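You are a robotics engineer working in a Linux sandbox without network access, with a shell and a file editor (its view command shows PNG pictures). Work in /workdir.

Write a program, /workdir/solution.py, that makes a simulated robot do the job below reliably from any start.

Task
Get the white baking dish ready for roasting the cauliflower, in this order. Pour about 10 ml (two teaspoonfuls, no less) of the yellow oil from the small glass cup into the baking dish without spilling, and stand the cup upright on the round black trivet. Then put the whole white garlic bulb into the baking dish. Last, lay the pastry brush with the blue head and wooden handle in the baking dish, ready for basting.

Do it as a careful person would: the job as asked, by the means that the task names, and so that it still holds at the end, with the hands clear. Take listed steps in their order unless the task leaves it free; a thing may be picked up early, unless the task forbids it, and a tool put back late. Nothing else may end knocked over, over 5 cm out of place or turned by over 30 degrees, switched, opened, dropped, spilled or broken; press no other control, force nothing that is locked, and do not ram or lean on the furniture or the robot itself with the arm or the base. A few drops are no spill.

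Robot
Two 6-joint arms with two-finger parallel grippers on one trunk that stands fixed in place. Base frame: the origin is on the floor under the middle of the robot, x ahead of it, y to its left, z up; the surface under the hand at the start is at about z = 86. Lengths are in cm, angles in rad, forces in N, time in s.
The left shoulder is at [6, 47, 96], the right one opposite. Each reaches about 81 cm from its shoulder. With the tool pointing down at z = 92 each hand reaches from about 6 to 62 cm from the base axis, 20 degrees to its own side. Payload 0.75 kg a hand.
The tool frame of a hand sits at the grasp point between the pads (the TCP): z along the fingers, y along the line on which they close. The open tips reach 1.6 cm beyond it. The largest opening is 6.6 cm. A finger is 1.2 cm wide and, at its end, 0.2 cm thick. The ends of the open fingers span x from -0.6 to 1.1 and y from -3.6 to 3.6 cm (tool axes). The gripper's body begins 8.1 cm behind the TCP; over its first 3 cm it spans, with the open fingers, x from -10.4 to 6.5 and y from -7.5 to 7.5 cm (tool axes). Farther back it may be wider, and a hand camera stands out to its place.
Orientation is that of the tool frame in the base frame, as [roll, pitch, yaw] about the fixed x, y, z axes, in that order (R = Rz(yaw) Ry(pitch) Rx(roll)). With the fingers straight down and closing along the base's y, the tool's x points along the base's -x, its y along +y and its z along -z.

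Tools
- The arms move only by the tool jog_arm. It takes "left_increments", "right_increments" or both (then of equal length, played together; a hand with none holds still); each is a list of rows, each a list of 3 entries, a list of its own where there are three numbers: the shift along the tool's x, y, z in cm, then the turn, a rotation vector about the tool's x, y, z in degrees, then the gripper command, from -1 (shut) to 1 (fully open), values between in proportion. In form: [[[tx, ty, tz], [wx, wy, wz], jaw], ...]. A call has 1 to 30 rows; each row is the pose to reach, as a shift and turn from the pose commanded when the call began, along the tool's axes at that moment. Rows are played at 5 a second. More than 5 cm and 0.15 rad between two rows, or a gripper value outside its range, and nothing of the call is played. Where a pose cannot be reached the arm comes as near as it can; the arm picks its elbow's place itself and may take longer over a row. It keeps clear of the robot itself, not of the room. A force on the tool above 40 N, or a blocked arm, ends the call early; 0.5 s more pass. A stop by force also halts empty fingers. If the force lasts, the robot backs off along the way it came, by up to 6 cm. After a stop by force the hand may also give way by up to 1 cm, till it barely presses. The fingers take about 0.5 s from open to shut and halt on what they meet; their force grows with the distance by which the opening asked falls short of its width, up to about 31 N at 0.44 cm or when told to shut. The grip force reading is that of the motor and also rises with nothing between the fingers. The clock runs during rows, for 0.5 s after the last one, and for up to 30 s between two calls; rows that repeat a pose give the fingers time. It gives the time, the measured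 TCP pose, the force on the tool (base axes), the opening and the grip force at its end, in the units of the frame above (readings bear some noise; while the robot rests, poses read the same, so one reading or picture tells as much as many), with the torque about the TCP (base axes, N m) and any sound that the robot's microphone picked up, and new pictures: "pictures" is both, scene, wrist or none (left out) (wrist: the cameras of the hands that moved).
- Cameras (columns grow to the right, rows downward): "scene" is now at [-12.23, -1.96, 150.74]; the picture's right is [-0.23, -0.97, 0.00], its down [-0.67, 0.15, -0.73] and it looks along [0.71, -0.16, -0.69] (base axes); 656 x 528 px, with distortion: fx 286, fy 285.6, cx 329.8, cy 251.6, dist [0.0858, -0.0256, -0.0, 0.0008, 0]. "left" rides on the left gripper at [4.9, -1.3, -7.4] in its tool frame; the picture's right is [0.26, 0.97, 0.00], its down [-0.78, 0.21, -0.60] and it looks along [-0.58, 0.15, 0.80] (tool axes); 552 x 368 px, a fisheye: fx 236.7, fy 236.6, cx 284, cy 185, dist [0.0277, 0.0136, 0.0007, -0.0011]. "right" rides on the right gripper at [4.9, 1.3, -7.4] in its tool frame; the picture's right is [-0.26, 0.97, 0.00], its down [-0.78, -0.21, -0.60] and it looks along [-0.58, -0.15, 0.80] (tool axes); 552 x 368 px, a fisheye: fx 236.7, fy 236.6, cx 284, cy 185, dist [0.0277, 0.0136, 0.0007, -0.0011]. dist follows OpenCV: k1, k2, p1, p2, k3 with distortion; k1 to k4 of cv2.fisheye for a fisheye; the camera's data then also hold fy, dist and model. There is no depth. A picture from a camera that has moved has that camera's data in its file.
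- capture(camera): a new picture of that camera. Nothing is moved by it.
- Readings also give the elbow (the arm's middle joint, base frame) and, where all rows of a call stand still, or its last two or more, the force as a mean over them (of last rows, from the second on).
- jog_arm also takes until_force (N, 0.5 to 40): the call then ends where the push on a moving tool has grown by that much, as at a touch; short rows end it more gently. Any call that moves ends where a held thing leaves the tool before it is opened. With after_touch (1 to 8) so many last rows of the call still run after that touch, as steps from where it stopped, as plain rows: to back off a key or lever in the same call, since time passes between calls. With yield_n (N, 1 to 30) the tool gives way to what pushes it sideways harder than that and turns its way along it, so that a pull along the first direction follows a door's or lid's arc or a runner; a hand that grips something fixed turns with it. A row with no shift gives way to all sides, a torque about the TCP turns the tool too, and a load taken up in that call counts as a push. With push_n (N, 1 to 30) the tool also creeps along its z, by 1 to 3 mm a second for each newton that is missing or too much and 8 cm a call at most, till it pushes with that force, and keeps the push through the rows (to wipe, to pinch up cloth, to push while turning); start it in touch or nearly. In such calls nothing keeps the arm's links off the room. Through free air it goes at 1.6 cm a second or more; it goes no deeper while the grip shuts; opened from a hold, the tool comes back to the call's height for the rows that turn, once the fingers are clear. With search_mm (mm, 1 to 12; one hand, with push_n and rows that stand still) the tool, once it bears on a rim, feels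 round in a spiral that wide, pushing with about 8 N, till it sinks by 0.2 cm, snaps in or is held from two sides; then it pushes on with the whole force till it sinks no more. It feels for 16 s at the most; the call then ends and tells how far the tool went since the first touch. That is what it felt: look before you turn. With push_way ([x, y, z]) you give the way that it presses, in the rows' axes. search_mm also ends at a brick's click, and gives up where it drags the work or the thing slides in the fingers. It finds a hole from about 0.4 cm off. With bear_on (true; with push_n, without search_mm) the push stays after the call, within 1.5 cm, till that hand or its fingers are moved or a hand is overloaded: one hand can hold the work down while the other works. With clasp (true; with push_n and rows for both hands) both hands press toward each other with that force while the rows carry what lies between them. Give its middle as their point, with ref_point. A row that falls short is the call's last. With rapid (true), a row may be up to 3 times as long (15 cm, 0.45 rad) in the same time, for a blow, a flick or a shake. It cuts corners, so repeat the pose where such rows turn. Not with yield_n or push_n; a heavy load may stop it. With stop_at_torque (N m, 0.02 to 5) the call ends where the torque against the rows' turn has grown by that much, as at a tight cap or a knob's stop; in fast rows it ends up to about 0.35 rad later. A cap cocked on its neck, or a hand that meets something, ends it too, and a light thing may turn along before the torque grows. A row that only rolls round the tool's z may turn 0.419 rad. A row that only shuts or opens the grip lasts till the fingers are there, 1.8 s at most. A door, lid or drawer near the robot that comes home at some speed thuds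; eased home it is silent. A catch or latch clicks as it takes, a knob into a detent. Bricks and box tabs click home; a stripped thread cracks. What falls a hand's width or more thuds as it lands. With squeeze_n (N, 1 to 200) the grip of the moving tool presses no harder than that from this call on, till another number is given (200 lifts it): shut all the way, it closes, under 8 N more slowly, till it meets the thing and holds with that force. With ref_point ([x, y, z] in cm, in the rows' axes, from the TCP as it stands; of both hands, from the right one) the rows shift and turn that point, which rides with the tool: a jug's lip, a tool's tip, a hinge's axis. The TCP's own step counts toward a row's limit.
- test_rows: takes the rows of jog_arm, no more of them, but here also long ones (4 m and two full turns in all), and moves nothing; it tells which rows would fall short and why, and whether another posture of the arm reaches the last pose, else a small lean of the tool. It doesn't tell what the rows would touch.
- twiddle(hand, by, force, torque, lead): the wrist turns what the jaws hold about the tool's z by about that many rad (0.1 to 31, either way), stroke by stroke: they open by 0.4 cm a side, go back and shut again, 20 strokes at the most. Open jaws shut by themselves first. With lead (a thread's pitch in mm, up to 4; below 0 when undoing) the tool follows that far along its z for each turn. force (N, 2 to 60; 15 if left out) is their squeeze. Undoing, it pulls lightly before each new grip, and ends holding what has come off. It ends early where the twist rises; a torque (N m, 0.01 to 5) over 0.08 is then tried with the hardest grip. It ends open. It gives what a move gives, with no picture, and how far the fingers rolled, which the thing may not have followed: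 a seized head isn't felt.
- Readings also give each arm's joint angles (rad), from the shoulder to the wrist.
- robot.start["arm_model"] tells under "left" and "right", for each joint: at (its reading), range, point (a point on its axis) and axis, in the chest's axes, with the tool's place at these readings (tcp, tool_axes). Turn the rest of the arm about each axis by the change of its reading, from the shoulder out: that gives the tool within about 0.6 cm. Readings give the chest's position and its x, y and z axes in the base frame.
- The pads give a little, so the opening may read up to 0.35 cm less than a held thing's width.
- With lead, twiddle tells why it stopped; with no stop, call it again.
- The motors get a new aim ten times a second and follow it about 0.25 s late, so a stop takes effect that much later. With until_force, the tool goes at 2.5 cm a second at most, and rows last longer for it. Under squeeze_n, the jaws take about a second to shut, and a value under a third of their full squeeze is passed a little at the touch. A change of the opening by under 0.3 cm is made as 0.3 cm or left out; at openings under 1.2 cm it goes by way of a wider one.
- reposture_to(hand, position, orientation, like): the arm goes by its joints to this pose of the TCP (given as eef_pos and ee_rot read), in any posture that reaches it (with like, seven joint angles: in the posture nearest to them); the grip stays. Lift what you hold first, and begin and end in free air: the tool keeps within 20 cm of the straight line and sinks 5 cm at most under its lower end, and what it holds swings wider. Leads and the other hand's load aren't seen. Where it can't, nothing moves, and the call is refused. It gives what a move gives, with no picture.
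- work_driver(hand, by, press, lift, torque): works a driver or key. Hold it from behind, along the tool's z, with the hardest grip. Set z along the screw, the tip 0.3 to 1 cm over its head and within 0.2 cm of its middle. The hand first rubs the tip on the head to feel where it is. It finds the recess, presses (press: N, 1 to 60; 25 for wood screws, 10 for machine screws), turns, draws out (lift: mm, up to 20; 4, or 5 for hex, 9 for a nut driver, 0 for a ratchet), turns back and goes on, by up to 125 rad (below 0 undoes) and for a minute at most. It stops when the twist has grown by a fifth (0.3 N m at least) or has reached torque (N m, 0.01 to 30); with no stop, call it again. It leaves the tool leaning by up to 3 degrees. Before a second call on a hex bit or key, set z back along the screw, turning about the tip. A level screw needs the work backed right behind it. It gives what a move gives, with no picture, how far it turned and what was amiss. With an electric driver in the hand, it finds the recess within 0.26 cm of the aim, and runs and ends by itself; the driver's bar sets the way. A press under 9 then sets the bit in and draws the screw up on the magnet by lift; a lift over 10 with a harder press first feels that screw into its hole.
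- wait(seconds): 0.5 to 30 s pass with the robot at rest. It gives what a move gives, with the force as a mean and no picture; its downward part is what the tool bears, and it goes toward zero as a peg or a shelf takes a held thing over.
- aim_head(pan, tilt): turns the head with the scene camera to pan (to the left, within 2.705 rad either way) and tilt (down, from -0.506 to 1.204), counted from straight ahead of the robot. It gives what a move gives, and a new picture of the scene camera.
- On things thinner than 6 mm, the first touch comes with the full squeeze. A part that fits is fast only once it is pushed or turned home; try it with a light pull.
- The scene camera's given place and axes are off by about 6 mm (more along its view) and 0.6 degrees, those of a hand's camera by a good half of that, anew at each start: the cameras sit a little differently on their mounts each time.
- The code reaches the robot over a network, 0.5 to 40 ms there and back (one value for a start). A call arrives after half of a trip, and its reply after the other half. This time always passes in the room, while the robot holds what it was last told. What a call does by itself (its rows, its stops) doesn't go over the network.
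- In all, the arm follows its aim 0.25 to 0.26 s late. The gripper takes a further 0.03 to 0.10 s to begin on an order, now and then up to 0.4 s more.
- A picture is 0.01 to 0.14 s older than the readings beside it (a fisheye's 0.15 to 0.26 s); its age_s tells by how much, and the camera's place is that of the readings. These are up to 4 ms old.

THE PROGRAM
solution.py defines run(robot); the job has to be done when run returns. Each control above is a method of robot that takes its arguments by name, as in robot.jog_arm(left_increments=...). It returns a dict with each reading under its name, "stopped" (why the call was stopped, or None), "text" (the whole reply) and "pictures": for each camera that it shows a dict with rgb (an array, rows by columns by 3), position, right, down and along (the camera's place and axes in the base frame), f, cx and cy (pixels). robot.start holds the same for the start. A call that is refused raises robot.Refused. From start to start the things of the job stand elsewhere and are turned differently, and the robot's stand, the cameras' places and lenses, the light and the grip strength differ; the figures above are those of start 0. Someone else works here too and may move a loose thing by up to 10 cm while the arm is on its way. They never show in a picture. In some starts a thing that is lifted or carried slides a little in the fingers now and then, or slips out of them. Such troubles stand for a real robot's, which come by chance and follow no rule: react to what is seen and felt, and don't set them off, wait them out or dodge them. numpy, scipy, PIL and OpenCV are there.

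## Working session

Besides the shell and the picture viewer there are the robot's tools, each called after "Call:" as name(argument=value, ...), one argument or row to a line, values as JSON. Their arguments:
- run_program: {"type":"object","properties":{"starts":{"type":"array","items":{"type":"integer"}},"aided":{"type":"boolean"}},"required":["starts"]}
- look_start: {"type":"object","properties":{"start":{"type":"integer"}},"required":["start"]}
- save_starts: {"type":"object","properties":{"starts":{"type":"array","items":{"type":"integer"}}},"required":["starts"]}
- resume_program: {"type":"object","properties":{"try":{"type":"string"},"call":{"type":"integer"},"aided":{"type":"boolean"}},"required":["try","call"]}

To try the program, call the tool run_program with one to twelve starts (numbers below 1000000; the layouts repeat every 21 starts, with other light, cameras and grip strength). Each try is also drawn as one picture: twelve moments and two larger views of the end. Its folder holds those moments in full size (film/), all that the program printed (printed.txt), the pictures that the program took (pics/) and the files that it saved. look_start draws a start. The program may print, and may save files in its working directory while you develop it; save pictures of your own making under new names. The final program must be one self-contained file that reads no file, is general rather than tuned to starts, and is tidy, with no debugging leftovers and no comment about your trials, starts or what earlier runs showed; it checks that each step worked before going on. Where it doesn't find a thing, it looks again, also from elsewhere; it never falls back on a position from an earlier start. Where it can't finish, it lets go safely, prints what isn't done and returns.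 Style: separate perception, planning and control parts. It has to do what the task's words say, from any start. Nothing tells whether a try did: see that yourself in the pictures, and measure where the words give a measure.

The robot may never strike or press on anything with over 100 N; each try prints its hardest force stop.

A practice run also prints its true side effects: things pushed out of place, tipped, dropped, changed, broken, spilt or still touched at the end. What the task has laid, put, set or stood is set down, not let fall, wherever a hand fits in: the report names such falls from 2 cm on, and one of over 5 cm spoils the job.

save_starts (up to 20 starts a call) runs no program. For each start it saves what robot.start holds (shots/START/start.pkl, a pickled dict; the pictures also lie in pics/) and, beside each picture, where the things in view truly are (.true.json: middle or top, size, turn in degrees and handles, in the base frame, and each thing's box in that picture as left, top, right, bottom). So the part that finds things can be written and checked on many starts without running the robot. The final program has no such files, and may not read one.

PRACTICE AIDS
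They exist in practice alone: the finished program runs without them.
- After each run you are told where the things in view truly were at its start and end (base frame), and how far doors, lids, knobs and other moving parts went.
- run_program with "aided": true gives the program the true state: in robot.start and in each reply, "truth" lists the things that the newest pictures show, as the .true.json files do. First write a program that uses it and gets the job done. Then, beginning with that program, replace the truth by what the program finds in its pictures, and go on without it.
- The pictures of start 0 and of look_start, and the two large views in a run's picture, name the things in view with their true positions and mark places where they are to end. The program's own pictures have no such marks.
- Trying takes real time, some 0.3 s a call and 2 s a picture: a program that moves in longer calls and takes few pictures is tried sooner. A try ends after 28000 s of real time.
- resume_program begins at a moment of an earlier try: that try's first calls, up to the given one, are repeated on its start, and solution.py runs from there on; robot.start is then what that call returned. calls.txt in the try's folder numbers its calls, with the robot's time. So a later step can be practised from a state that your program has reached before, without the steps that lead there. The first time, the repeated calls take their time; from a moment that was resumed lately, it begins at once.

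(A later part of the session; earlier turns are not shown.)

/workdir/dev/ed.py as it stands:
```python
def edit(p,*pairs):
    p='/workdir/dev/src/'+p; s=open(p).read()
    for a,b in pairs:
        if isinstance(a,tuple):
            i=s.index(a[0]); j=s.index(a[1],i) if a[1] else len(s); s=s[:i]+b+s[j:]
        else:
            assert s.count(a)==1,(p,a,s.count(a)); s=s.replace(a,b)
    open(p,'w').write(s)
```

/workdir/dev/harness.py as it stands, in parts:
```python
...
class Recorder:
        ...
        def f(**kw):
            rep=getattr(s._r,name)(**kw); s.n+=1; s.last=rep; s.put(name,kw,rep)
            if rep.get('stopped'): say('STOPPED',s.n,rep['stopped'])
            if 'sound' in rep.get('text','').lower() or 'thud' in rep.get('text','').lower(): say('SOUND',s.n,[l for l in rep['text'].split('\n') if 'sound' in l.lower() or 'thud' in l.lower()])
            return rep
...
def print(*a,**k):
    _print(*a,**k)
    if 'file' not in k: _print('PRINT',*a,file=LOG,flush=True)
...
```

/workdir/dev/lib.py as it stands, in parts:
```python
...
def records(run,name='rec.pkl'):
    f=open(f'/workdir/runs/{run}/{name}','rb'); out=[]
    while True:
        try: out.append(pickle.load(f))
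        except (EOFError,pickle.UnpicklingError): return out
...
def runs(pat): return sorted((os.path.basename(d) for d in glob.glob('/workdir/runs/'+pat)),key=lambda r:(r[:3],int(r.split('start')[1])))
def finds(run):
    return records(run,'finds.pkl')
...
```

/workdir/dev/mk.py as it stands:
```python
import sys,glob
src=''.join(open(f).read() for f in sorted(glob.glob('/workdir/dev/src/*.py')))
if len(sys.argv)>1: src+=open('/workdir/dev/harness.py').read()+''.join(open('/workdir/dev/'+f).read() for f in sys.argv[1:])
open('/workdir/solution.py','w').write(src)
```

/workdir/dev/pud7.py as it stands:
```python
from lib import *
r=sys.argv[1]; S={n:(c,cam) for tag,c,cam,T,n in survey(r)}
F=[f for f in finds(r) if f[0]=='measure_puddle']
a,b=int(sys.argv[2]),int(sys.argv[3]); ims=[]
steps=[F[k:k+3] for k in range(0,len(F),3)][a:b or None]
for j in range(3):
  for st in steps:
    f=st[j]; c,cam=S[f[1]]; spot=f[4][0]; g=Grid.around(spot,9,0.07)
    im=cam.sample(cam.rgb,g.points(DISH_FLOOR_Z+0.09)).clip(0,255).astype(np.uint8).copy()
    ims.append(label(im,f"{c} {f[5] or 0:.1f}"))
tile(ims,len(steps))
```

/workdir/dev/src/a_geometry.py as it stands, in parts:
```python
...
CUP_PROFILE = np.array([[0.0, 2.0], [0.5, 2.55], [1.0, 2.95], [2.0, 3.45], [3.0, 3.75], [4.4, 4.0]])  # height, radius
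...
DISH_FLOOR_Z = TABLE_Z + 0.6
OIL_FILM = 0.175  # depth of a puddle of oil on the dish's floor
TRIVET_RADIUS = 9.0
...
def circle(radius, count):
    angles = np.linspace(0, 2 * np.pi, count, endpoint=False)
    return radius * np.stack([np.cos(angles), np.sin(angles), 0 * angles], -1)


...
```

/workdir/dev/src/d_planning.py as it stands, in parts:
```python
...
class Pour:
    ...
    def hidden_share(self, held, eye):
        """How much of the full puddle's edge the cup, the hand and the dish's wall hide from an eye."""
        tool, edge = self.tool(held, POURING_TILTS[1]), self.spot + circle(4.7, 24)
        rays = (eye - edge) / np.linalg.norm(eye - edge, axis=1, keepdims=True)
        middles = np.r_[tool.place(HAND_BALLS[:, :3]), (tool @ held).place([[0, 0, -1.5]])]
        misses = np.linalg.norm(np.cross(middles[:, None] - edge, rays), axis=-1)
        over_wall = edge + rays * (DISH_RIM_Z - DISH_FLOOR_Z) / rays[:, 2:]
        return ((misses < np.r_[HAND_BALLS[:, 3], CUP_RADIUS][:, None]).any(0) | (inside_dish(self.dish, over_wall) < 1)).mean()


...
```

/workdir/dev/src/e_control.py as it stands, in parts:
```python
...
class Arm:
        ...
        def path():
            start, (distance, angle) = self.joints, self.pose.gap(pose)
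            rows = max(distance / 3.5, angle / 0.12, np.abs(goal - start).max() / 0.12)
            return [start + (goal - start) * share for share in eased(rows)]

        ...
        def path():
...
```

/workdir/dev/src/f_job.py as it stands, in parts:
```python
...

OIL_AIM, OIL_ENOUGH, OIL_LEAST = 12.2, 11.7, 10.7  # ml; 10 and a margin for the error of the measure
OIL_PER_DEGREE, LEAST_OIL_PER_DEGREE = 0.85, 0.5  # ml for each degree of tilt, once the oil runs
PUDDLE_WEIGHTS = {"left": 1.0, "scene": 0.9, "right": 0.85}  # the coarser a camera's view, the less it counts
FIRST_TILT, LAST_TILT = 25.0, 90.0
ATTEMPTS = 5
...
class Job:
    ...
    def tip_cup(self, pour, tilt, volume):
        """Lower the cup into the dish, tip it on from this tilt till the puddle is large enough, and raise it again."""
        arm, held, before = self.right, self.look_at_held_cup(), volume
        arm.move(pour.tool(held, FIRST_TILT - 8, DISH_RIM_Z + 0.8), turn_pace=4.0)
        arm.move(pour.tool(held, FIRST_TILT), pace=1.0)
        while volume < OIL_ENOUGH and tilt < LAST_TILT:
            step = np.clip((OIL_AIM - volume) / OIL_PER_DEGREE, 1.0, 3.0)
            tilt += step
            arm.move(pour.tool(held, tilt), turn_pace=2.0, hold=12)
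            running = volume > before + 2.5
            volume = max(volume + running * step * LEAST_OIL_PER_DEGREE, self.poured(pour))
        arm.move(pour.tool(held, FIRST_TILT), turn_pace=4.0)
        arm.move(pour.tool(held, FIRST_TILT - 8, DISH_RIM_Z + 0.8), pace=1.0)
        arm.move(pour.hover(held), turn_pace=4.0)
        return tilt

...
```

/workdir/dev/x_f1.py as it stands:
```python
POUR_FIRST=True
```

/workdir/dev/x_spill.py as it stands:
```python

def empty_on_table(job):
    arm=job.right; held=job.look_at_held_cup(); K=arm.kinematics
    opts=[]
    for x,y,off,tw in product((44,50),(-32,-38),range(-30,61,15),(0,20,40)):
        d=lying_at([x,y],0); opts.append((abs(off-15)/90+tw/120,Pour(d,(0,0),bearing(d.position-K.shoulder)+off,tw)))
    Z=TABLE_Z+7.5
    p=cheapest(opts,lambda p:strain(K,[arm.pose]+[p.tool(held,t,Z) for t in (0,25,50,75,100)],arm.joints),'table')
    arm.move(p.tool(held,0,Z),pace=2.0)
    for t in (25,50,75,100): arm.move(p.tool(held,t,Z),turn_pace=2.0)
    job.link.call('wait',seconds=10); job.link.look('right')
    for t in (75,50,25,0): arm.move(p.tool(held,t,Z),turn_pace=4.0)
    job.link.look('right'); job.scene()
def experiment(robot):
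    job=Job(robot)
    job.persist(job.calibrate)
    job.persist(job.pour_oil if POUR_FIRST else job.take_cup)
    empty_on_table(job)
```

Call:
run_program(
  starts=[65,67,70,72,73],
  aided=true,
)

```text
start 65: the program ran to its end; ended at 126 s after 60 calls; force stops 0; side effects: spilled 26 ml or g; oil cup is still touched; something was spilt; picture: runs/032_start65/film.png
truly, at the start (base frame, cm): glass oil cup middle [73.3, -22.0, 88.2], turned -168.0 degrees; baking dish middle [33.3, -1.5, 88.7], turned -101.0 degrees; trivet middle [39.5, -45.3, 86.9], turned -45.0 degrees; garlic bulb middle [37.6, -23.1, 88.6], turned -83.0 degrees; pastry brush middle [39.5, 22.9, 86.6], turned -163.0 degrees; hot plate dial middle [59.4, 55.5, 89.2], turned to -0.0 degrees (shut 0.0, open -240.0); seasoning dish middle [58.2, -21.8, 87.2], turned -91.0 degrees; steel pot middle [73.5, 58.5, 99.9], turned -90.0 degrees; pepper dish middle [58.8, -9.8, 87.2], turned -90.0 degrees; hot plate middle [73.4, 58.5, 89.7], turned -90.0 degrees
truly, at the end (base frame, cm): glass oil cup middle [48.3, -27.9, 95.7], turned 166.0 degrees; baking dish middle [33.3, -1.5, 88.7], turned -101.0 degrees; trivet middle [39.5, -45.3, 86.9], turned -45.0 degrees; garlic bulb middle [37.6, -23.1, 88.6], turned -83.0 degrees; pastry brush middle [39.5, 22.9, 86.6], turned -163.0 degrees; seasoning dish middle [58.2, -21.8, 87.2], turned -91.0 degrees; pepper dish middle [58.8, -9.8, 87.2], turned -90.0 degrees; salt dish middle [59.0, 1.0, 87.2], turned -91.0 degrees; garlic dish middle [77.6, -33.7, 87.2], turned -93.0 degrees; hot plate dial middle [59.4, 55.5, 89.2], turned to -0.0 degrees (shut 0.0, open -240.0); butter pat middle [78.2, -8.5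, 87.6]; butter bowl middle [78.0, -6.9, 88.1], turned -90.0 degrees; teaspoon middle [57.5, -58.0, 86.7], turned -86.0 degrees; butter pat middle [80.4, -6.1, 88.2]; steel pot middle [73.5, 58.5, 99.9], turned -90.0 degrees; small mixing bowl middle [72.5, -58.5, 89.9], turned -90.0 degrees
truly, parts that move: hot plate dial turns from 0 (shut) to -240 (open) degrees: -0 at the start, -0 to -0 on the way, -0 at the end

start 67: the program ran to its end; ended at 127 s after 60 calls; force stops 0; side effects: spilled 22 ml or g; oil cup is still touched; something was spilt; picture: runs/032_start67/film.png
truly, at the start (base frame, cm): glass oil cup middle [74.1, -18.3, 88.2], turned 172.0 degrees; baking dish middle [35.5, 10.4, 88.7], turned -174.0 degrees; trivet middle [36.5, -36.1, 86.9], turned 33.0 degrees; garlic bulb middle [35.8, -16.8, 88.6], turned -123.0 degrees; pastry brush middle [47.6, 36.7, 86.6], turned 139.0 degrees; salt dish middle [59.0, 6.0, 87.2], turned -91.0 degrees; teaspoon middle [57.5, -53.0, 86.7], turned -86.0 degrees; pepper dish middle [58.8, -4.8, 87.2], turned -90.0 degrees
truly, at the end (base frame, cm): glass oil cup middle [41.2, -29.1, 95.0], turned -166.0 degrees; baking dish middle [35.5, 10.4, 88.7], turned -174.0 degrees; trivet middle [36.5, -36.1, 86.9], turned 33.0 degrees; garlic bulb middle [35.8, -16.8, 88.6], turned -123.0 degrees; pastry brush middle [47.6, 36.7, 86.6], turned 139.0 degrees; seasoning dish middle [58.2, -16.9, 87.2], turned -91.0 degrees; pepper dish middle [58.8, -4.8, 87.2], turned -90.0 degrees; hot plate dial middle [59.4, 60.5, 89.2], turned to -0.0 degrees (shut 0.0, open -240.0); garlic dish middle [77.6, -28.7, 87.2], turned -93.0 degrees; salt dish middle [59.0, 6.0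, 87.2], turned -91.0 degrees; small mixing bowl middle [72.5, -53.5, 89.9], turned -90.0 degrees; steel pot middle [73.5, 63.5, 99.9], turned -90.0 degrees
truly, parts that move: hot plate dial turns from 0 (shut) to -240 (open) degrees: -0 at the start, -0 to -0 on the way, -0 at the end

start 70: the program ran to its end; ended at 123 s after 61 calls; force stops 0; side effects: spilled 22 ml or g; oil cup is still touched; something was spilt; picture: runs/032_start70/film.png
truly, at the start (base frame, cm): glass oil cup middle [69.8, -26.6, 88.2], turned 34.0 degrees; baking dish middle [35.4, -9.8, 88.7], turned 1.0 degrees; trivet middle [34.8, -50.0, 86.9], turned -5.0 degrees; garlic bulb middle [38.6, -29.1, 88.6], turned 160.0 degrees; pastry brush middle [46.4, 23.7, 86.6], turned 20.0 degrees; hot plate dial middle [59.4, 50.5, 89.2], turned to -0.0 degrees (shut 0.0, open -240.0); seasoning dish middle [58.2, -26.9, 87.2], turned -91.0 degrees; steel pot middle [73.5, 53.5, 99.9], turned -90.0 degrees; pepper dish middle [58.8, -14.8, 87.2], turned -90.0 degrees; hot plate middle [73.4, 53.5, 89.7], turned -90.0 degrees; teaspoon middle [57.5, -63.0, 86.7], turned -86.0 degrees
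truly, at the end (base frame, cm): glass oil cup middle [41.3, -29.1, 95.6], turned 24.0 degrees; baking dish middle [35.4, -9.8, 88.7], turned 1.0 degrees; trivet middle [34.8, -50.0, 86.9], turned -5.0 degrees; garlic bulb middle [38.6, -29.1, 88.6], turned 160.0 degrees; pastry brush middle [46.4, 23.7, 86.6], turned 20.0 degrees; seasoning dish middle [58.2, -26.9, 87.2], turned -91.0 degrees; pepper dish middle [58.8, -14.8, 87.2], turned -90.0 degrees; salt dish middle [59.0, -4.0, 87.2], turned -91.0 degrees; hot plate dial middle [59.4, 50.5, 89.2], turned to -0.0 degrees (shut 0.0, open -240.0); garlic dish middle [77.6, -38.7, 87.2], turned -93.0 degrees; butter pat middle [78.2, -13.5, 87.6]; steel pot middle [73.5, 53.5, 99.9], turned -90.0 degrees; butter bowl middle [78.0, -11.9, 88.1], turned -90.0 degrees; teaspoon middle [57.5, -63.0, 86.7], turned -86.0 degrees; butter pat middle [80.4, -11.1, 88.2]
truly, parts that move: hot plate dial turns from 0 (shut) to -240 (open) degrees: -0 at the start, -0 to -0 on the way, -0 at the end

start 72: the program ran to its end; ended at 127 s after 61 calls; force stops 0; side effects: spilled 30 ml or g; oil cup is still touched; something was spilt; picture: runs/032_start72/film.png
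truly, at the start (base frame, cm): glass oil cup middle [78.8, -28.2, 88.2], turned 127.0 degrees; baking dish middle [36.2, -12.8, 88.7], turned 173.0 degrees; trivet middle [41.0, -50.5, 86.9], turned -9.0 degrees; garlic bulb middle [34.5, -30.3, 88.6], turned -168.0 degrees; pastry brush middle [34.5, 28.2, 86.6], turned -82.0 degrees; hot plate dial middle [59.4, 50.5, 89.2], turned to -0.0 degrees (shut 0.0, open -240.0); steel pot middle [73.5, 53.5, 99.9], turned -90.0 degrees; seasoning dish middle [58.2, -26.9, 87.2], turned -91.0 degrees; hot plate middle [73.4, 53.5, 89.7], turned -90.0 degrees; pepper dish middle [58.8, -14.8, 87.2], turned -90.0 degrees
truly, at the end (base frame, cm): glass oil cup middle [40.2, -29.7, 95.7], turned 157.0 degrees; baking dish middle [36.2, -12.8, 88.7], turned 173.0 degrees; trivet middle [41.0, -50.5, 86.9], turned -9.0 degrees; garlic bulb middle [34.5, -30.3, 88.6], turned -168.0 degrees; pastry brush middle [34.5, 28.2, 86.6], turned -82.0 degrees; seasoning dish middle [58.2, -26.9, 87.2], turned -91.0 degrees; pepper dish middle [58.8, -14.8, 87.2], turned -90.0 degrees; salt dish middle [59.0, -4.0, 87.2], turned -91.0 degrees; hot plate dial middle [59.4, 50.5, 89.2], turned to -0.0 degrees (shut 0.0, open -240.0); steel pot middle [73.5, 53.5, 99.9], turned -90.0 degrees; garlic dish middle [77.6, -38.7, 87.2], turned -93.0 degrees
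truly, parts that move: hot plate dial turns from 0 (shut) to -240 (open) degrees: -0 at the start, -0 to -0 on the way, -0 at the end

start 73: the program ran to its end; ended at 128 s after 60 calls; force stops 0; side effects: spilled 30 ml or g; oil cup is still touched; something was spilt; picture: runs/032_start73/film.png
truly, at the start (base frame, cm): glass oil cup middle [68.8, -24.1, 88.2], turned 179.0 degrees; baking dish middle [34.5, 4.5, 88.7], turned -2.0 degrees; trivet middle [42.1, -39.1, 86.9], turned 171.0 degrees; garlic bulb middle [30.7, -15.1, 88.6], turned -101.0 degrees; pastry brush middle [40.2, 30.0, 86.6], turned 159.0 degrees; salt dish middle [59.0, 1.0, 87.2], turned -91.0 degrees; teaspoon middle [57.5, -58.0, 86.7], turned -86.0 degrees; pepper dish middle [58.8, -9.8, 87.2], turned -90.0 degrees
truly, at the end (base frame, cm): glass oil cup middle [41.3, -28.9, 95.2], turned 179.0 degrees; baking dish middle [34.5, 4.5, 88.7], turned -2.0 degrees; trivet middle [42.1, -39.1, 86.9], turned 171.0 degrees; garlic bulb middle [30.7, -15.1, 88.6], turned -101.0 degrees; pastry brush middle [40.2, 30.0, 86.6], turned 159.0 degrees; seasoning dish middle [58.2, -21.8, 87.2], turned -91.0 degrees; pepper dish middle [58.8, -9.8, 87.2], turned -90.0 degrees; hot plate dial middle [59.4, 55.5, 89.2], turned to -0.0 degrees (shut 0.0, open -240.0); salt dish middle [59.0, 1.0, 87.2], turned -91.0 degrees; teaspoon middle [57.5, -58.0, 86.7], turned -86.0 degrees; garlic dish middle [77.6, -33.7, 87.2], turned -93.0 degrees; steel pot middle [73.5, 58.5, 99.9], turned -90.0 degrees; butter pat middle [78.2, -8.5, 87.6]; butter bowl middle [78.0, -6.9, 88.1], turned -90.0 degrees
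truly, parts that move: hot plate dial turns from 0 (shut) to -240 (open) degrees: -0 at the start, -0 to -0 on the way, -0 at the end
```

```bash
cd /workdir/dev; python mk.py x_f1.py x_spill.py
```

```text
(no output)
```

Call:
run_program(
  starts=[63,65,67,70,72,73],
  aided=true,
)

```text
start 63: the program ran to its end; ended at 207 s after 124 calls; force stops 0; side effects: spilled 13 ml or g; oil cup is still touched; something was spilt; picture: runs/033_start63/film.png
truly, at the start (base frame, cm): glass oil cup middle [78.0, -29.3, 88.2], turned 175.0 degrees; baking dish middle [35.4, -1.8, 88.7], turned -171.0 degrees; trivet middle [35.0, -48.8, 86.9], turned 35.0 degrees; garlic bulb middle [34.1, -29.1, 88.6], turned 96.0 degrees; pastry brush middle [46.0, 23.8, 86.6], turned -42.0 degrees; seasoning dish middle [58.2, -26.9, 87.2], turned -91.0 degrees; pepper dish middle [58.8, -14.8, 87.2], turned -90.0 degrees; salt dish middle [59.0, -4.0, 87.2], turned -91.0 degrees
truly, at the end (base frame, cm): glass oil cup middle [40.7, -29.8, 95.8], turned -177.0 degrees; baking dish middle [35.4, -1.8, 88.7], turned -171.0 degrees; trivet middle [35.0, -48.8, 86.9], turned 35.0 degrees; garlic bulb middle [34.1, -29.1, 88.6], turned 96.0 degrees; pastry brush middle [46.0, 23.8, 86.6], turned -42.0 degrees; seasoning dish middle [58.2, -26.9, 87.2], turned -91.0 degrees; pepper dish middle [58.8, -14.8, 87.2], turned -90.0 degrees; salt dish middle [59.0, -4.0, 87.2], turned -91.0 degrees; hot plate dial middle [59.4, 50.5, 89.2], turned to -0.0 degrees (shut 0.0, open -240.0); steel pot middle [73.5, 53.5, 99.9], turned -90.0 degrees; garlic dish middle [77.6, -38.7, 87.2], turned -93.0 degrees; butter pat middle [78.2, -13.5,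 87.6]; butter bowl middle [78.0, -11.9, 88.1], turned -90.0 degrees
truly, parts that move: hot plate dial turns from 0 (shut) to -240 (open) degrees: -0 at the start, -0 to -0 on the way, -0 at the end
Poured about 12.0 ml.

start 65: the program ran to its end; ended at 209 s after 127 calls; force stops 0; side effects: spilled 10 ml or g; oil cup is still touched; something was spilt; picture: runs/033_start65/film.png
truly, at the start (base frame, cm): glass oil cup middle [73.3, -22.0, 88.2], turned -168.0 degrees; baking dish middle [33.3, -1.5, 88.7], turned -101.0 degrees; trivet middle [39.5, -45.3, 86.9], turned -45.0 degrees; garlic bulb middle [37.6, -23.1, 88.6], turned -83.0 degrees; pastry brush middle [39.5, 22.9, 86.6], turned -163.0 degrees; hot plate dial middle [59.4, 55.5, 89.2], turned to -0.0 degrees (shut 0.0, open -240.0); seasoning dish middle [58.2, -21.8, 87.2], turned -91.0 degrees; steel pot middle [73.5, 58.5, 99.9], turned -90.0 degrees; pepper dish middle [58.8, -9.8, 87.2], turned -90.0 degrees; hot plate middle [73.4, 58.5, 89.7], turned -90.0 degrees
truly, at the end (base frame, cm): glass oil cup middle [40.4, -29.4, 95.6], turned -165.0 degrees; baking dish middle [33.3, -1.5, 88.7], turned -101.0 degrees; trivet middle [39.5, -45.3, 86.9], turned -45.0 degrees; garlic bulb middle [37.6, -23.1, 88.6], turned -83.0 degrees; pastry brush middle [39.5, 22.9, 86.6], turned -163.0 degrees; seasoning dish middle [58.2, -21.8, 87.2], turned -91.0 degrees; pepper dish middle [58.8, -9.8, 87.2], turned -90.0 degrees; hot plate dial middle [59.4, 55.5, 89.2], turned to -0.0 degrees (shut 0.0, open -240.0); salt dish middle [59.0, 1.0, 87.2], turned -91.0 degrees; teaspoon middle [57.5, -58.0, 86.7], turned -86.0 degrees; garlic dish middle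 [77.6, -33.7, 87.2], turned -93.0 degrees; steel pot middle [73.5, 58.5, 99.9], turned -90.0 degrees
truly, parts that move: hot plate dial turns from 0 (shut) to -240 (open) degrees: -0 at the start, -0 to -0 on the way, -0 at the end
Poured about 11.7 ml.

start 67: the program ran to its end; ended at 218 s after 134 calls; force stops 0; side effects: spilled 7 ml or g; oil cup is still touched; something was spilt; picture: runs/033_start67/film.png
truly, at the start (base frame, cm): glass oil cup middle [74.1, -18.3, 88.2], turned 172.0 degrees; baking dish middle [35.5, 10.4, 88.7], turned -174.0 degrees; trivet middle [36.5, -36.1, 86.9], turned 33.0 degrees; garlic bulb middle [35.8, -16.8, 88.6], turned -123.0 degrees; pastry brush middle [47.6, 36.7, 86.6], turned 139.0 degrees; salt dish middle [59.0, 6.0, 87.2], turned -91.0 degrees; teaspoon middle [57.5, -53.0, 86.7], turned -86.0 degrees; pepper dish middle [58.8, -4.8, 87.2], turned -90.0 degrees
truly, at the end (base frame, cm): glass oil cup middle [42.9, -27.9, 95.1], turned 147.0 degrees; baking dish middle [35.5, 10.4, 88.7], turned -174.0 degrees; trivet middle [36.5, -36.1, 86.9], turned 33.0 degrees; garlic bulb middle [35.8, -16.8, 88.6], turned -123.0 degrees; pastry brush middle [47.6, 36.7, 86.6], turned 139.0 degrees; seasoning dish middle [58.2, -16.9, 87.2], turned -91.0 degrees; pepper dish middle [58.8, -4.8, 87.2], turned -90.0 degrees; teaspoon middle [57.5, -53.0, 86.7], turned -86.0 degrees; hot plate dial middle [59.4, 60.5, 89.2], turned to -0.0 degrees (shut 0.0, open -240.0); salt dish middle [59.0, 6.0, 87.2], turned -91.0 degrees; garlic dish middle [77.6, -28.7, 87.2], turned -93.0 degrees; small mixing bowl middle [72.5, -53.5, 89.9], turned -90.0 degrees; butter pat middle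 [78.2, -3.5, 87.6]; butter bowl middle [78.0, -1.9, 88.1], turned -90.0 degrees; steel pot middle [73.5, 63.5, 99.9], turned -90.0 degrees
truly, parts that move: hot plate dial turns from 0 (shut) to -240 (open) degrees: -0 at the start, -0 to -0 on the way, -0 at the end
Poured about 12.8 ml.

start 70: the program ran to its end; ended at 208 s after 133 calls; force stops 0; side effects: spilled 7 ml or g; oil cup is still touched; something was spilt; picture: runs/033_start70/film.png
truly, at the start (base frame, cm): glass oil cup middle [69.8, -26.6, 88.2], turned 34.0 degrees; baking dish middle [35.4, -9.8, 88.7], turned 1.0 degrees; trivet middle [34.8, -50.0, 86.9], turned -5.0 degrees; garlic bulb middle [38.6, -29.1, 88.6], turned 160.0 degrees; pastry brush middle [46.4, 23.7, 86.6], turned 20.0 degrees; hot plate dial middle [59.4, 50.5, 89.2], turned to -0.0 degrees (shut 0.0, open -240.0); seasoning dish middle [58.2, -26.9, 87.2], turned -91.0 degrees; steel pot middle [73.5, 53.5, 99.9], turned -90.0 degrees; pepper dish middle [58.8, -14.8, 87.2], turned -90.0 degrees; hot plate middle [73.4, 53.5, 89.7], turned -90.0 degrees; teaspoon middle [57.5, -63.0, 86.7], turned -86.0 degrees
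truly, at the end (base frame, cm): glass oil cup middle [41.5, -29.1, 95.6], turned 30.0 degrees; baking dish middle [35.4, -9.8, 88.7], turned 1.0 degrees; trivet middle [34.8, -50.0, 86.9], turned -5.0 degrees; garlic bulb middle [38.6, -29.1, 88.6], turned 160.0 degrees; pastry brush middle [46.4, 23.7, 86.6], turned 20.0 degrees; seasoning dish middle [58.2, -26.9, 87.2], turned -91.0 degrees; pepper dish middle [58.8, -14.8, 87.2], turned -90.0 degrees; salt dish middle [59.0, -4.0, 87.2], turned -91.0 degrees; hot plate dial middle [59.4, 50.5, 89.2], turned to -0.0 degrees (shut 0.0, open -240.0); steel pot middle [73.5, 53.5, 99.9], turned -90.0 degrees; garlic dish middle [77.6, -38.7, 87.2], turned -93.0 degrees; butter pat middle [78.2, -13.5, 87.6]; butter bowl middle [78.0, -11.9, 88.1], turned -90.0 degrees; teaspoon middle [57.5, -63.0, 86.7], turned -86.0 degrees; butter pat middle [80.4, -11.1, 88.2]; hot plate middle [73.4, 53.5, 89.7], turned -90.0 degrees
truly, parts that move: hot plate dial turns from 0 (shut) to -240 (open) degrees: -0 at the start, -0 to -0 on the way, -0 at the end
Poured about 11.5 ml.

start 72: the program ran to its end; ended at 199 s after 123 calls; force stops 0; side effects: spilled 13 ml or g; oil cup is still touched; something was spilt; picture: runs/033_start72/film.png
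truly, at the start (base frame, cm): glass oil cup middle [78.8, -28.2, 88.2], turned 127.0 degrees; baking dish middle [36.2, -12.8, 88.7], turned 173.0 degrees; trivet middle [41.0, -50.5, 86.9], turned -9.0 degrees; garlic bulb middle [34.5, -30.3, 88.6], turned -168.0 degrees; pastry brush middle [34.5, 28.2, 86.6], turned -82.0 degrees; hot plate dial middle [59.4, 50.5, 89.2], turned to -0.0 degrees (shut 0.0, open -240.0); steel pot middle [73.5, 53.5, 99.9], turned -90.0 degrees; seasoning dish middle [58.2, -26.9, 87.2], turned -91.0 degrees; hot plate middle [73.4, 53.5, 89.7], turned -90.0 degrees; pepper dish middle [58.8, -14.8, 87.2], turned -90.0 degrees
truly, at the end (base frame, cm): glass oil cup middle [40.1, -28.8, 95.7], turned 138.0 degrees; baking dish middle [36.2, -12.8, 88.7], turned 173.0 degrees; trivet middle [41.0, -50.5, 86.9], turned -9.0 degrees; garlic bulb middle [34.5, -30.3, 88.6], turned -168.0 degrees; pastry brush middle [34.5, 28.2, 86.6], turned -82.0 degrees; seasoning dish middle [58.2, -26.9, 87.2], turned -91.0 degrees; pepper dish middle [58.8, -14.8, 87.2], turned -90.0 degrees; salt dish middle [59.0, -4.0, 87.2], turned -91.0 degrees; hot plate dial middle [59.4, 50.5, 89.2], turned to -0.0 degrees (shut 0.0, open -240.0); garlic dish middle [77.6, -38.7, 87.2], turned -93.0 degrees; steel pot middle [73.5, 53.5, 99.9], turned -90.0 degrees; butter pat middle [78.2, -13.5, 87.6]; butter bowl middle [78.0, -11.9, 88.1], turned -90.0 degrees; teaspoon middle [57.5, -63.0, 86.7], turned -86.0 degrees
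truly, parts that move: hot plate dial turns from 0 (shut) to -240 (open) degrees: -0 at the start, -0 to -0 on the way, -0 at the end
Poured about 14.0 ml.

start 73: the program ran to its end; ended at 206 s after 122 calls; force stops 0; side effects: spilled 14 ml or g; oil cup is still touched; something was spilt; picture: runs/033_start73/film.png
truly, at the start (base frame, cm): glass oil cup middle [68.8, -24.1, 88.2], turned 179.0 degrees; baking dish middle [34.5, 4.5, 88.7], turned -2.0 degrees; trivet middle [42.1, -39.1, 86.9], turned 171.0 degrees; garlic bulb middle [30.7, -15.1, 88.6], turned -101.0 degrees; pastry brush middle [40.2, 30.0, 86.6], turned 159.0 degrees; salt dish middle [59.0, 1.0, 87.2], turned -91.0 degrees; teaspoon middle [57.5, -58.0, 86.7], turned -86.0 degrees; pepper dish middle [58.8, -9.8, 87.2], turned -90.0 degrees
truly, at the end (base frame, cm): glass oil cup middle [41.6, -28.8, 95.2], turned 177.0 degrees; baking dish middle [34.5, 4.5, 88.7], turned -2.0 degrees; trivet middle [42.1, -39.1, 86.9], turned 171.0 degrees; garlic bulb middle [30.7, -15.1, 88.6], turned -101.0 degrees; pastry brush middle [40.2, 30.0, 86.6], turned 159.0 degrees; seasoning dish middle [58.2, -21.8, 87.2], turned -91.0 degrees; pepper dish middle [58.8, -9.8, 87.2], turned -90.0 degrees; salt dish middle [59.0, 1.0, 87.2], turned -91.0 degrees; hot plate dial middle [59.4, 55.5, 89.2], turned to -0.0 degrees (shut 0.0, open -240.0); teaspoon middle [57.5, -58.0, 86.7], turned -86.0 degrees; garlic dish middle [77.6, -33.7, 87.2], turned -93.0 degrees; steel pot middle [73.5, 58.5, 99.9], turned -90.0 degrees; butter pat middle [78.2, -8.5, 87.6]; butter bowl middle [78.0, -6.9, 88.1], turned -90.0 degrees
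truly, parts that move: hot plate dial turns from 0 (shut) to -240 (open) degrees: -0 at the start, -0 to -0 on the way, -0 at the end
Poured about 12.8 ml.
```

```bash
cd /workdir/dev; cat > a33.py <<'E'
from lib import *
for r in runs(sys.argv[1]):
    F=[f for f in finds(r) if f[0]=='measure_puddle']; R=records(r); T={};TT={}
    for n,name,tag,kw,rep in R:
        T={**T,**{t['name']:t for t in rep.get('truth',[])}}; TT[n]=(T.get('glass oil cup',{}).get('tilt'),rep.get('time_s'))
    print(r)
    rows=[]
    for k in range(0,len(F),3):
        cup=F[k][4][1]; tilt=math.degrees(math.acos(cup[1][2,2]))
        rows.append(f"{tilt:4.1f}({TT[F[k+2][1]][0]}):"+'/'.join('-' if f[5] is None else f'{f[5]:.1f}' for f in F[k:k+3]))
    print('  '+' | '.join(x for x in rows[5:]))
# geometric rest
g=np.arange(-4,4,0.04); X,Y,Z=np.meshgrid(g,g,np.arange(0.02,4.4,0.04),indexing='ij')
for wall,base in ((0.2,0.3),(0.25,0.5),(0.3,0.6)):
    rin=np.interp(Z,*CUP_PROFILE.T)-wall; ins=(np.hypot(X,Y)<rin)&(Z>base); x,z=X[ins],Z[ins]
    print(wall,base,[(t,round(((z-4.4)*math.cos(math.radians(t))-(x-4+wall)*math.sin(math.radians(t))<0).sum()*0.04**3,1)) for t in (0,37,40,43,46,49,52,55,58,61,64)])
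E
python a33.py '033_*'
```

```text
033_start63
  40.2(40):0.0/0.0/0.0 | 42.9(43):0.0/0.0/0.0 | 46.0(46):0.6/0.0/0.0 | 49.0(49):4.8/0.0/0.0 | 51.9(52):7.7/6.7/6.3 | 55.0(55):10.1/9.4/8.2 | 57.4(57):11.8/13.1/9.5 |  0.5(0):12.0/12.1/7.9
033_start65
  40.0(40):0.0/0.0/0.0 | 42.9(43):0.0/0.0/0.0 | 46.2(46):1.3/0.0/0.3 | 49.0(49):3.4/0.0/3.4 | 51.7(52):4.8/0.0/5.4 | 54.7(55):8.7/9.4/9.4 | 58.4(59):11.1/12.6/12.4 | 58.9(59):12.7/13.8/13.7 |  0.1(1):0.7/13.0/13.5
033_start67
  40.0(40):0.0/0.0/0.0 | 42.8(43):0.0/0.0/0.0 | 46.0(46):0.1/0.0/0.0 | 49.0(49):1.6/0.0/0.2 | 52.1(52):3.1/0.0/2.9 | 55.1(55):6.9/4.3/7.6 | 57.5(58):8.2/7.8/9.1 | 61.0(61):10.3/11.6/11.7 | 63.1(63):12.1/13.2/12.6 |  0.0(1):12.8/12.8/13.1
033_start70
  39.9(39):0.0/0.0/0.0 | 42.8(42):0.0/0.0/0.0 | 46.1(45):0.0/0.0/0.0 | 49.1(48):0.2/0.0/0.0 | 51.8(51):1.9/0.0/0.6 | 55.2(54):5.7/0.0/3.2 | 57.7(57):8.3/0.0/3.9 | 61.1(60):11.0/11.5/5.2 | 62.2(61):12.1/12.3/3.4 |  0.3(6):11.5/11.2/-
033_start72
  39.7(40):0.0/0.0/- | 43.3(43):0.2/0.0/- | 45.8(46):3.3/0.6/- | 49.2(49):5.4/3.7/- | 52.1(52):8.7/9.1/- | 54.8(54):10.8/11.2/- | 56.6(56):13.0/13.3/- |  0.2(1):14.0/14.5/9.2
033_start73
  39.9(40):0.0/0.0/0.0 | 43.1(44):0.2/0.0/0.0 | 46.0(46):2.5/0.0/2.5 | 48.9(49):6.0/1.3/5.8 | 51.7(52):9.4/9.6/9.6 | 55.1(55):12.4/12.2/12.3 |  0.2(1):12.8/13.2/-
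0.2 0.3 [(0, np.float64(137.2)), (37, np.float64(38.1)), (40, np.float64(32.0)), (43, np.float64(26.6)), (46, np.float64(22.0)), (49, np.float64(17.8)), (52, np.float64(14.2)), (55, np.float64(11.1)), (58, np.float64(8.4)), (61, np.float64(6.0)), (64, np.float64(4.1))]
0.25 0.5 [(0, np.float64(130.0)), (37, np.float64(34.9)), (40, np.float64(29.3)), (43, np.float64(24.4)), (46, np.float64(20.1)), (49, np.float64(16.4)), (52, np.float64(13.1)), (55, np.float64(10.3)), (58, np.float64(7.8)), (61, np.float64(5.7)), (64, np.float64(3.9))]
0.3 0.6 [(0, np.float64(124.8)), (37, np.float64(33.3)), (40, np.float64(27.9)), (43, np.float64(23.3)), (46, np.float64(19.2)), (49, np.float64(15.7)), (52, np.float64(12.6)), (55, np.float64(9.9)), (58, np.float64(7.5)), (61, np.float64(5.5)), (64, np.float64(3.8))]
```

```bash
cd /workdir/dev; cat > /tmp/e.py <<'E'
import sys; sys.path.insert(0,'/workdir/dev')
from ed import edit
edit('a_geometry.py',("OIL_FILM = 0.175","OIL_FILM = 0.218"))
edit('d_planning.py',("circle(4.7, 24)","circle(4.2, 24)"))
edit('f_job.py',
(("OIL_AIM, OIL_ENOUGH","FIRST_TILT, LAST"),"""OIL_AIM, OIL_ENOUGH, OIL_LEAST = 11.6, 11.1, 10.2  # ml; 10 and a margin for the error of the measure
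SLOWEST_FLOW, FASTEST_FLOW = 0.6, 2.0  # ml for each degree of tilt, once the oil runs
PUDDLE_WEIGHTS = {"left": 1.0, "scene": 0.87, "right": 0.83}  # the poorer a camera's view, the less it counts
"""),
("np.clip((OIL_AIM - volume) / OIL_PER_DEGREE, 1.0, 3.0)","np.clip((OIL_AIM - volume) / FASTEST_FLOW, 0.6, 3.0)"),
("running = volume > before + 2.5","running = volume > before + 3.0"),
("LEAST_OIL_PER_DEGREE, self","SLOWEST_FLOW, self"))
E
python /tmp/e.py; python mk.py x_f1.py x_spill.py
```

```text
(no output)
```

Call:
run_program(
  starts=[63,65,67,70,72,73],
  aided=true,
)

```text
start 63: the program ran to its end; ended at 201 s after 119 calls; force stops 0; side effects: spilled 16 ml or g; oil cup is still touched; something was spilt; picture: runs/034_start63/film.png
truly, at the start (base frame, cm): glass oil cup middle [78.0, -29.3, 88.2], turned 175.0 degrees; baking dish middle [35.4, -1.8, 88.7], turned -171.0 degrees; trivet middle [35.0, -48.8, 86.9], turned 35.0 degrees; garlic bulb middle [34.1, -29.1, 88.6], turned 96.0 degrees; pastry brush middle [46.0, 23.8, 86.6], turned -42.0 degrees; seasoning dish middle [58.2, -26.9, 87.2], turned -91.0 degrees; pepper dish middle [58.8, -14.8, 87.2], turned -90.0 degrees; salt dish middle [59.0, -4.0, 87.2], turned -91.0 degrees
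truly, at the end (base frame, cm): glass oil cup middle [48.1, -28.6, 95.7], turned 177.0 degrees; baking dish middle [35.4, -1.8, 88.7], turned -171.0 degrees; trivet middle [35.0, -48.8, 86.9], turned 35.0 degrees; garlic bulb middle [34.1, -29.1, 88.6], turned 96.0 degrees; pastry brush middle [46.0, 23.8, 86.6], turned -42.0 degrees; seasoning dish middle [58.2, -26.9, 87.2], turned -91.0 degrees; pepper dish middle [58.8, -14.8, 87.2], turned -90.0 degrees; salt dish middle [59.0, -4.0, 87.2], turned -91.0 degrees; hot plate dial middle [59.4, 50.5, 89.2], turned to -0.0 degrees (shut 0.0, open -240.0); garlic dish middle [77.6, -38.7, 87.2], turned -93.0 degrees; butter pat middle [78.2, -13.5, 87.6]; butter bowl middle [78.0, -11.9, 88.1], turned -90.0 degrees; butter pat middle [80.4, -11.1, 88.2]; steel pot middle [73.5, 53.5, 99.9], turned -90.0 degrees; parmesan bowl middle [79.0, 0.6, 88.2], turned -90.0 degrees
truly, parts that move: hot plate dial turns from 0 (shut) to -240 (open) degrees: -0 at the start, -0 to -0 on the way, -0 at the end
Poured about 11.7 ml.

start 65: the program ran to its end; ended at 205 s after 127 calls; force stops 0; side effects: spilled 14 ml or g; oil cup is still touched; something was spilt; picture: runs/034_start65/film.png
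truly, at the start (base frame, cm): glass oil cup middle [73.3, -22.0, 88.2], turned -168.0 degrees; baking dish middle [33.3, -1.5, 88.7], turned -101.0 degrees; trivet middle [39.5, -45.3, 86.9], turned -45.0 degrees; garlic bulb middle [37.6, -23.1, 88.6], turned -83.0 degrees; pastry brush middle [39.5, 22.9, 86.6], turned -163.0 degrees; hot plate dial middle [59.4, 55.5, 89.2], turned to -0.0 degrees (shut 0.0, open -240.0); seasoning dish middle [58.2, -21.8, 87.2], turned -91.0 degrees; steel pot middle [73.5, 58.5, 99.9], turned -90.0 degrees; pepper dish middle [58.8, -9.8, 87.2], turned -90.0 degrees; hot plate middle [73.4, 58.5, 89.7], turned -90.0 degrees
truly, at the end (base frame, cm): glass oil cup middle [39.7, -30.4, 95.6], turned -146.0 degrees; baking dish middle [33.3, -1.5, 88.7], turned -101.0 degrees; trivet middle [39.5, -45.3, 86.9], turned -45.0 degrees; garlic bulb middle [37.6, -23.1, 88.6], turned -83.0 degrees; pastry brush middle [39.5, 22.9, 86.6], turned -163.0 degrees; seasoning dish middle [58.2, -21.8, 87.2], turned -91.0 degrees; pepper dish middle [58.8, -9.8, 87.2], turned -90.0 degrees; hot plate dial middle [59.4, 55.5, 89.2], turned to -0.0 degrees (shut 0.0, open -240.0); salt dish middle [59.0, 1.0, 87.2], turned -91.0 degrees; teaspoon middle [57.5, -58.0, 86.7], turned -86.0 degrees; garlic dish middle [77.6, -33.7, 87.2], turned -93.0 degrees; steel pot middle [73.5, 58.5, 99.9], turned -90.0 degrees
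truly, parts that move: hot plate dial turns from 0 (shut) to -240 (open) degrees: -0 at the start, -0 to -0 on the way, -0 at the end
Poured about 12.0 ml.

start 67: the program ran to its end; ended at 253 s after 164 calls; force stops 0; side effects: spilled 7 ml or g; oil cup is still touched; something was spilt; picture: runs/034_start67/film.png
truly, at the start (base frame, cm): glass oil cup middle [74.1, -18.3, 88.2], turned 172.0 degrees; baking dish middle [35.5, 10.4, 88.7], turned -174.0 degrees; trivet middle [36.5, -36.1, 86.9], turned 33.0 degrees; garlic bulb middle [35.8, -16.8, 88.6], turned -123.0 degrees; pastry brush middle [47.6, 36.7, 86.6], turned 139.0 degrees; salt dish middle [59.0, 6.0, 87.2], turned -91.0 degrees; teaspoon middle [57.5, -53.0, 86.7], turned -86.0 degrees; pepper dish middle [58.8, -4.8, 87.2], turned -90.0 degrees
truly, at the end (base frame, cm): glass oil cup middle [42.0, -28.2, 94.9], turned 168.0 degrees; baking dish middle [35.5, 10.4, 88.7], turned -174.0 degrees; trivet middle [36.5, -36.1, 86.9], turned 33.0 degrees; garlic bulb middle [35.8, -16.8, 88.6], turned -123.0 degrees; pastry brush middle [47.6, 36.7, 86.6], turned 139.0 degrees; seasoning dish middle [58.2, -16.9, 87.2], turned -91.0 degrees; pepper dish middle [58.8, -4.8, 87.2], turned -90.0 degrees; hot plate dial middle [59.4, 60.5, 89.2], turned to -0.0 degrees (shut 0.0, open -240.0); teaspoon middle [57.5, -53.0, 86.7], turned -86.0 degrees; salt dish middle [59.0, 6.0, 87.2], turned -91.0 degrees; garlic dish middle [77.6, -28.7, 87.2], turned -93.0 degrees; small mixing bowl middle [72.5, -53.5, 89.9], turned -90.0 degrees; steel pot middle [73.5, 63.5, 99.9], turned -90.0 degrees
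truly, parts that move: hot plate dial turns from 0 (shut) to -240 (open) degrees: -0 at the start, -0 to -0 on the way, -0 at the end
Poured about 10.8 ml.

start 70: the program ran to its end; ended at 202 s after 128 calls; force stops 0; side effects: spilled 11 ml or g; oil cup is still touched; something was spilt; picture: runs/034_start70/film.png
truly, at the start (base frame, cm): glass oil cup middle [69.8, -26.6, 88.2], turned 34.0 degrees; baking dish middle [35.4, -9.8, 88.7], turned 1.0 degrees; trivet middle [34.8, -50.0, 86.9], turned -5.0 degrees; garlic bulb middle [38.6, -29.1, 88.6], turned 160.0 degrees; pastry brush middle [46.4, 23.7, 86.6], turned 20.0 degrees; hot plate dial middle [59.4, 50.5, 89.2], turned to -0.0 degrees (shut 0.0, open -240.0); seasoning dish middle [58.2, -26.9, 87.2], turned -91.0 degrees; steel pot middle [73.5, 53.5, 99.9], turned -90.0 degrees; pepper dish middle [58.8, -14.8, 87.2], turned -90.0 degrees; hot plate middle [73.4, 53.5, 89.7], turned -90.0 degrees; teaspoon middle [57.5, -63.0, 86.7], turned -86.0 degrees
truly, at the end (base frame, cm): glass oil cup middle [41.6, -29.1, 95.6], turned 28.0 degrees; baking dish middle [35.4, -9.8, 88.7], turned 1.0 degrees; trivet middle [34.8, -50.0, 86.9], turned -5.0 degrees; garlic bulb middle [38.6, -29.1, 88.6], turned 160.0 degrees; pastry brush middle [46.4, 23.7, 86.6], turned 20.0 degrees; seasoning dish middle [58.2, -26.9, 87.2], turned -91.0 degrees; pepper dish middle [58.8, -14.8, 87.2], turned -90.0 degrees; salt dish middle [59.0, -4.0, 87.2], turned -91.0 degrees; hot plate dial middle [59.4, 50.5, 89.2], turned to -0.0 degrees (shut 0.0, open -240.0); garlic dish middle [77.6, -38.7, 87.2], turned -93.0 degrees; steel pot middle [73.5, 53.5, 99.9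], turned -90.0 degrees; butter pat middle [78.2, -13.5, 87.6]; butter bowl middle [78.0, -11.9, 88.1], turned -90.0 degrees; teaspoon middle [57.5, -63.0, 86.7], turned -86.0 degrees; butter pat middle [80.4, -11.1, 88.2]; hot plate middle [73.4, 53.5, 89.7], turned -90.0 degrees
truly, parts that move: hot plate dial turns from 0 (shut) to -240 (open) degrees: -0 at the start, -0 to -0 on the way, -0 at the end
Poured about 10.8 ml.

start 72: the program ran to its end; ended at 218 s after 140 calls; force stops 0; side effects: spilled 14 ml or g; oil cup is still touched; something was spilt; picture: runs/034_start72/film.png
truly, at the start (base frame, cm): glass oil cup middle [78.8, -28.2, 88.2], turned 127.0 degrees; baking dish middle [36.2, -12.8, 88.7], turned 173.0 degrees; trivet middle [41.0, -50.5, 86.9], turned -9.0 degrees; garlic bulb middle [34.5, -30.3, 88.6], turned -168.0 degrees; pastry brush middle [34.5, 28.2, 86.6], turned -82.0 degrees; hot plate dial middle [59.4, 50.5, 89.2], turned to -0.0 degrees (shut 0.0, open -240.0); steel pot middle [73.5, 53.5, 99.9], turned -90.0 degrees; seasoning dish middle [58.2, -26.9, 87.2], turned -91.0 degrees; hot plate middle [73.4, 53.5, 89.7], turned -90.0 degrees; pepper dish middle [58.8, -14.8, 87.2], turned -90.0 degrees
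truly, at the end (base frame, cm): glass oil cup middle [40.0, -28.6, 95.7], turned 143.0 degrees; baking dish middle [36.2, -12.8, 88.7], turned 173.0 degrees; trivet middle [41.0, -50.5, 86.9], turned -9.0 degrees; garlic bulb middle [34.5, -30.3, 88.6], turned -168.0 degrees; pastry brush middle [34.5, 28.2, 86.6], turned -82.0 degrees; seasoning dish middle [58.2, -26.9, 87.2], turned -91.0 degrees; pepper dish middle [58.8, -14.8, 87.2], turned -90.0 degrees; salt dish middle [59.0, -4.0, 87.2], turned -91.0 degrees; hot plate dial middle [59.4, 50.5, 89.2], turned to -0.0 degrees (shut 0.0, open -240.0); garlic dish middle [77.6, -38.7, 87.2], turned -93.0 degrees; steel pot middle [73.5, 53.5, 99.9], turned -90.0 degrees; butter pat middle [78.2, -13.5, 87.6]; butter bowl middle [78.0, -11.9, 88.1], turned -90.0 degrees
truly, parts that move: hot plate dial turns from 0 (shut) to -240 (open) degrees: -0 at the start, -0 to -0 on the way, -0 at the end
Poured about 11.3 ml.

start 73: the program ran to its end; ended at 202 s after 121 calls; force stops 0; side effects: spilled 17 ml or g; oil cup is still touched; something was spilt; picture: runs/034_start73/film.png
truly, at the start (base frame, cm): glass oil cup middle [68.8, -24.1, 88.2], turned 179.0 degrees; baking dish middle [34.5, 4.5, 88.7], turned -2.0 degrees; trivet middle [42.1, -39.1, 86.9], turned 171.0 degrees; garlic bulb middle [30.7, -15.1, 88.6], turned -101.0 degrees; pastry brush middle [40.2, 30.0, 86.6], turned 159.0 degrees; salt dish middle [59.0, 1.0, 87.2], turned -91.0 degrees; teaspoon middle [57.5, -58.0, 86.7], turned -86.0 degrees; pepper dish middle [58.8, -9.8, 87.2], turned -90.0 degrees
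truly, at the end (base frame, cm): glass oil cup middle [41.6, -28.8, 95.1], turned -179.0 degrees; baking dish middle [34.5, 4.5, 88.7], turned -2.0 degrees; trivet middle [42.1, -39.1, 86.9], turned 171.0 degrees; garlic bulb middle [30.7, -15.1, 88.6], turned -101.0 degrees; pastry brush middle [40.2, 30.0, 86.6], turned 159.0 degrees; seasoning dish middle [58.2, -21.8, 87.2], turned -91.0 degrees; pepper dish middle [58.8, -9.8, 87.2], turned -90.0 degrees; hot plate dial middle [59.4, 55.5, 89.2], turned to -0.0 degrees (shut 0.0, open -240.0); salt dish middle [59.0, 1.0, 87.2], turned -91.0 degrees; teaspoon middle [57.5, -58.0, 86.7], turned -86.0 degrees; garlic dish middle [77.6, -33.7, 87.2], turned -93.0 degrees; steel pot middle [73.5, 58.5, 99.9], turned -90.0 degrees; butter pat middle [78.2, -8.5, 87.6]; butter bowl middle [78.0, -6.9, 88.1], turned -90.0 degrees
truly, parts that move: hot plate dial turns from 0 (shut) to -240 (open) degrees: -0 at the start, -0 to -0 on the way, -0 at the end
Poured about 12.9 ml.
```

```bash
cd /workdir/dev; python a33.py '034_*' | head -12
```

```text
034_start63
  40.1(40):0.0/0.0/0.0 | 43.2(43):0.4/0.0/0.0 | 45.5(45):0.6/0.0/0.0 | 49.1(49):4.5/0.0/0.3 | 52.0(52):9.9/0.0/7.9 | 52.8(53):11.4/13.0/8.0 |  0.1(3):11.7/12.0/8.8
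034_start65
  40.1(40):0.0/0.0/0.0 | 43.2(43):0.0/0.0/0.0 | 45.7(46):0.1/0.0/0.0 | 49.2(49):2.6/0.0/2.1 | 52.1(52):7.7/0.0/8.5 | 54.0(54):10.4/11.3/11.0 | 54.4(55):10.9/12.0/11.7 | 55.0(55):12.4/11.4/13.6 |  0.2(1):12.0/12.4/13.0
034_start67
  40.0(39):0.0/0.0/0.0 | 42.9(42):0.0/0.0/0.0 | 46.1(46):0.0/0.0/0.0 | 48.7(48):0.6/0.0/0.0 | 52.1(52):3.5/0.3/3.6 | 55.0(55):7.0/5.3/8.4 | 56.9(56):8.1/8.2/10.0 | 58.9(58):11.2/11.5/12.0 |  0.7(0):10.0/2.3/0.0 |  0.5(0):10.2/2.0/1.8 | 59.2(59):0.1/0.0/1.4 | 60.2(60):0.3/0.3/6.6 | 61.3(61):2.7/8.0/9.2 | 62.1(61):4.7/9.2/11.0 | 62.3(62):11.0/12.9/12.6 |  0.2(1):10.8/0.9/0.0
034_start70
  39.9(40):0.0/0.0/0.0 | 43.2(43):0.0/0.0/0.0 | 46.1(46):0.0/0.0/0.0 | 48.8(48):1.0/0.0/0.0 | 51.7(51):3.7/0.0/0.3 | 55.0(55):6.0/0.0/0.4 | 58.1(58):11.1/9.0/3.7 | 58.3(58):12.4/12.2/2.3 |  0.3(0):10.8/9.8/-
034_start72
  40.0(40):0.0/0.0/- | 43.0(43):0.3/0.0/- | 45.9(46):4.4/0.3/- | 48.9(49):8.9/9.5/- | 50.4(50):10.8/12.0/- | 50.9(51):11.0/12.5/- |  0.2(0):8.4/8.3/3.5 |  0.1(0):8.5/8.3/3.1 | 52.5(54):6.2/2.0/- | 54.0(55):11.4/11.4/- |  0.2(1):11.3/11.3/4.3
034_start73
  39.9(40):0.0/0.0/0.0 | 42.9(43):0.3/0.0/0.0 | 46.1(46):4.7/0.0/4.3 | 48.9(49):8.7/1.7/8.6 | 50.6(51):10.5/10.9/10.8 | 51.0(51):12.6/12.5/12.9 |  0.6(1):12.9/13.0/-
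```

```bash
cd /workdir/dev; python pud7.py 034_start67 -10 -5; cp v.png v2.png; python pud7.py 034_start72 -7 -2
```

```text
(no output)
```

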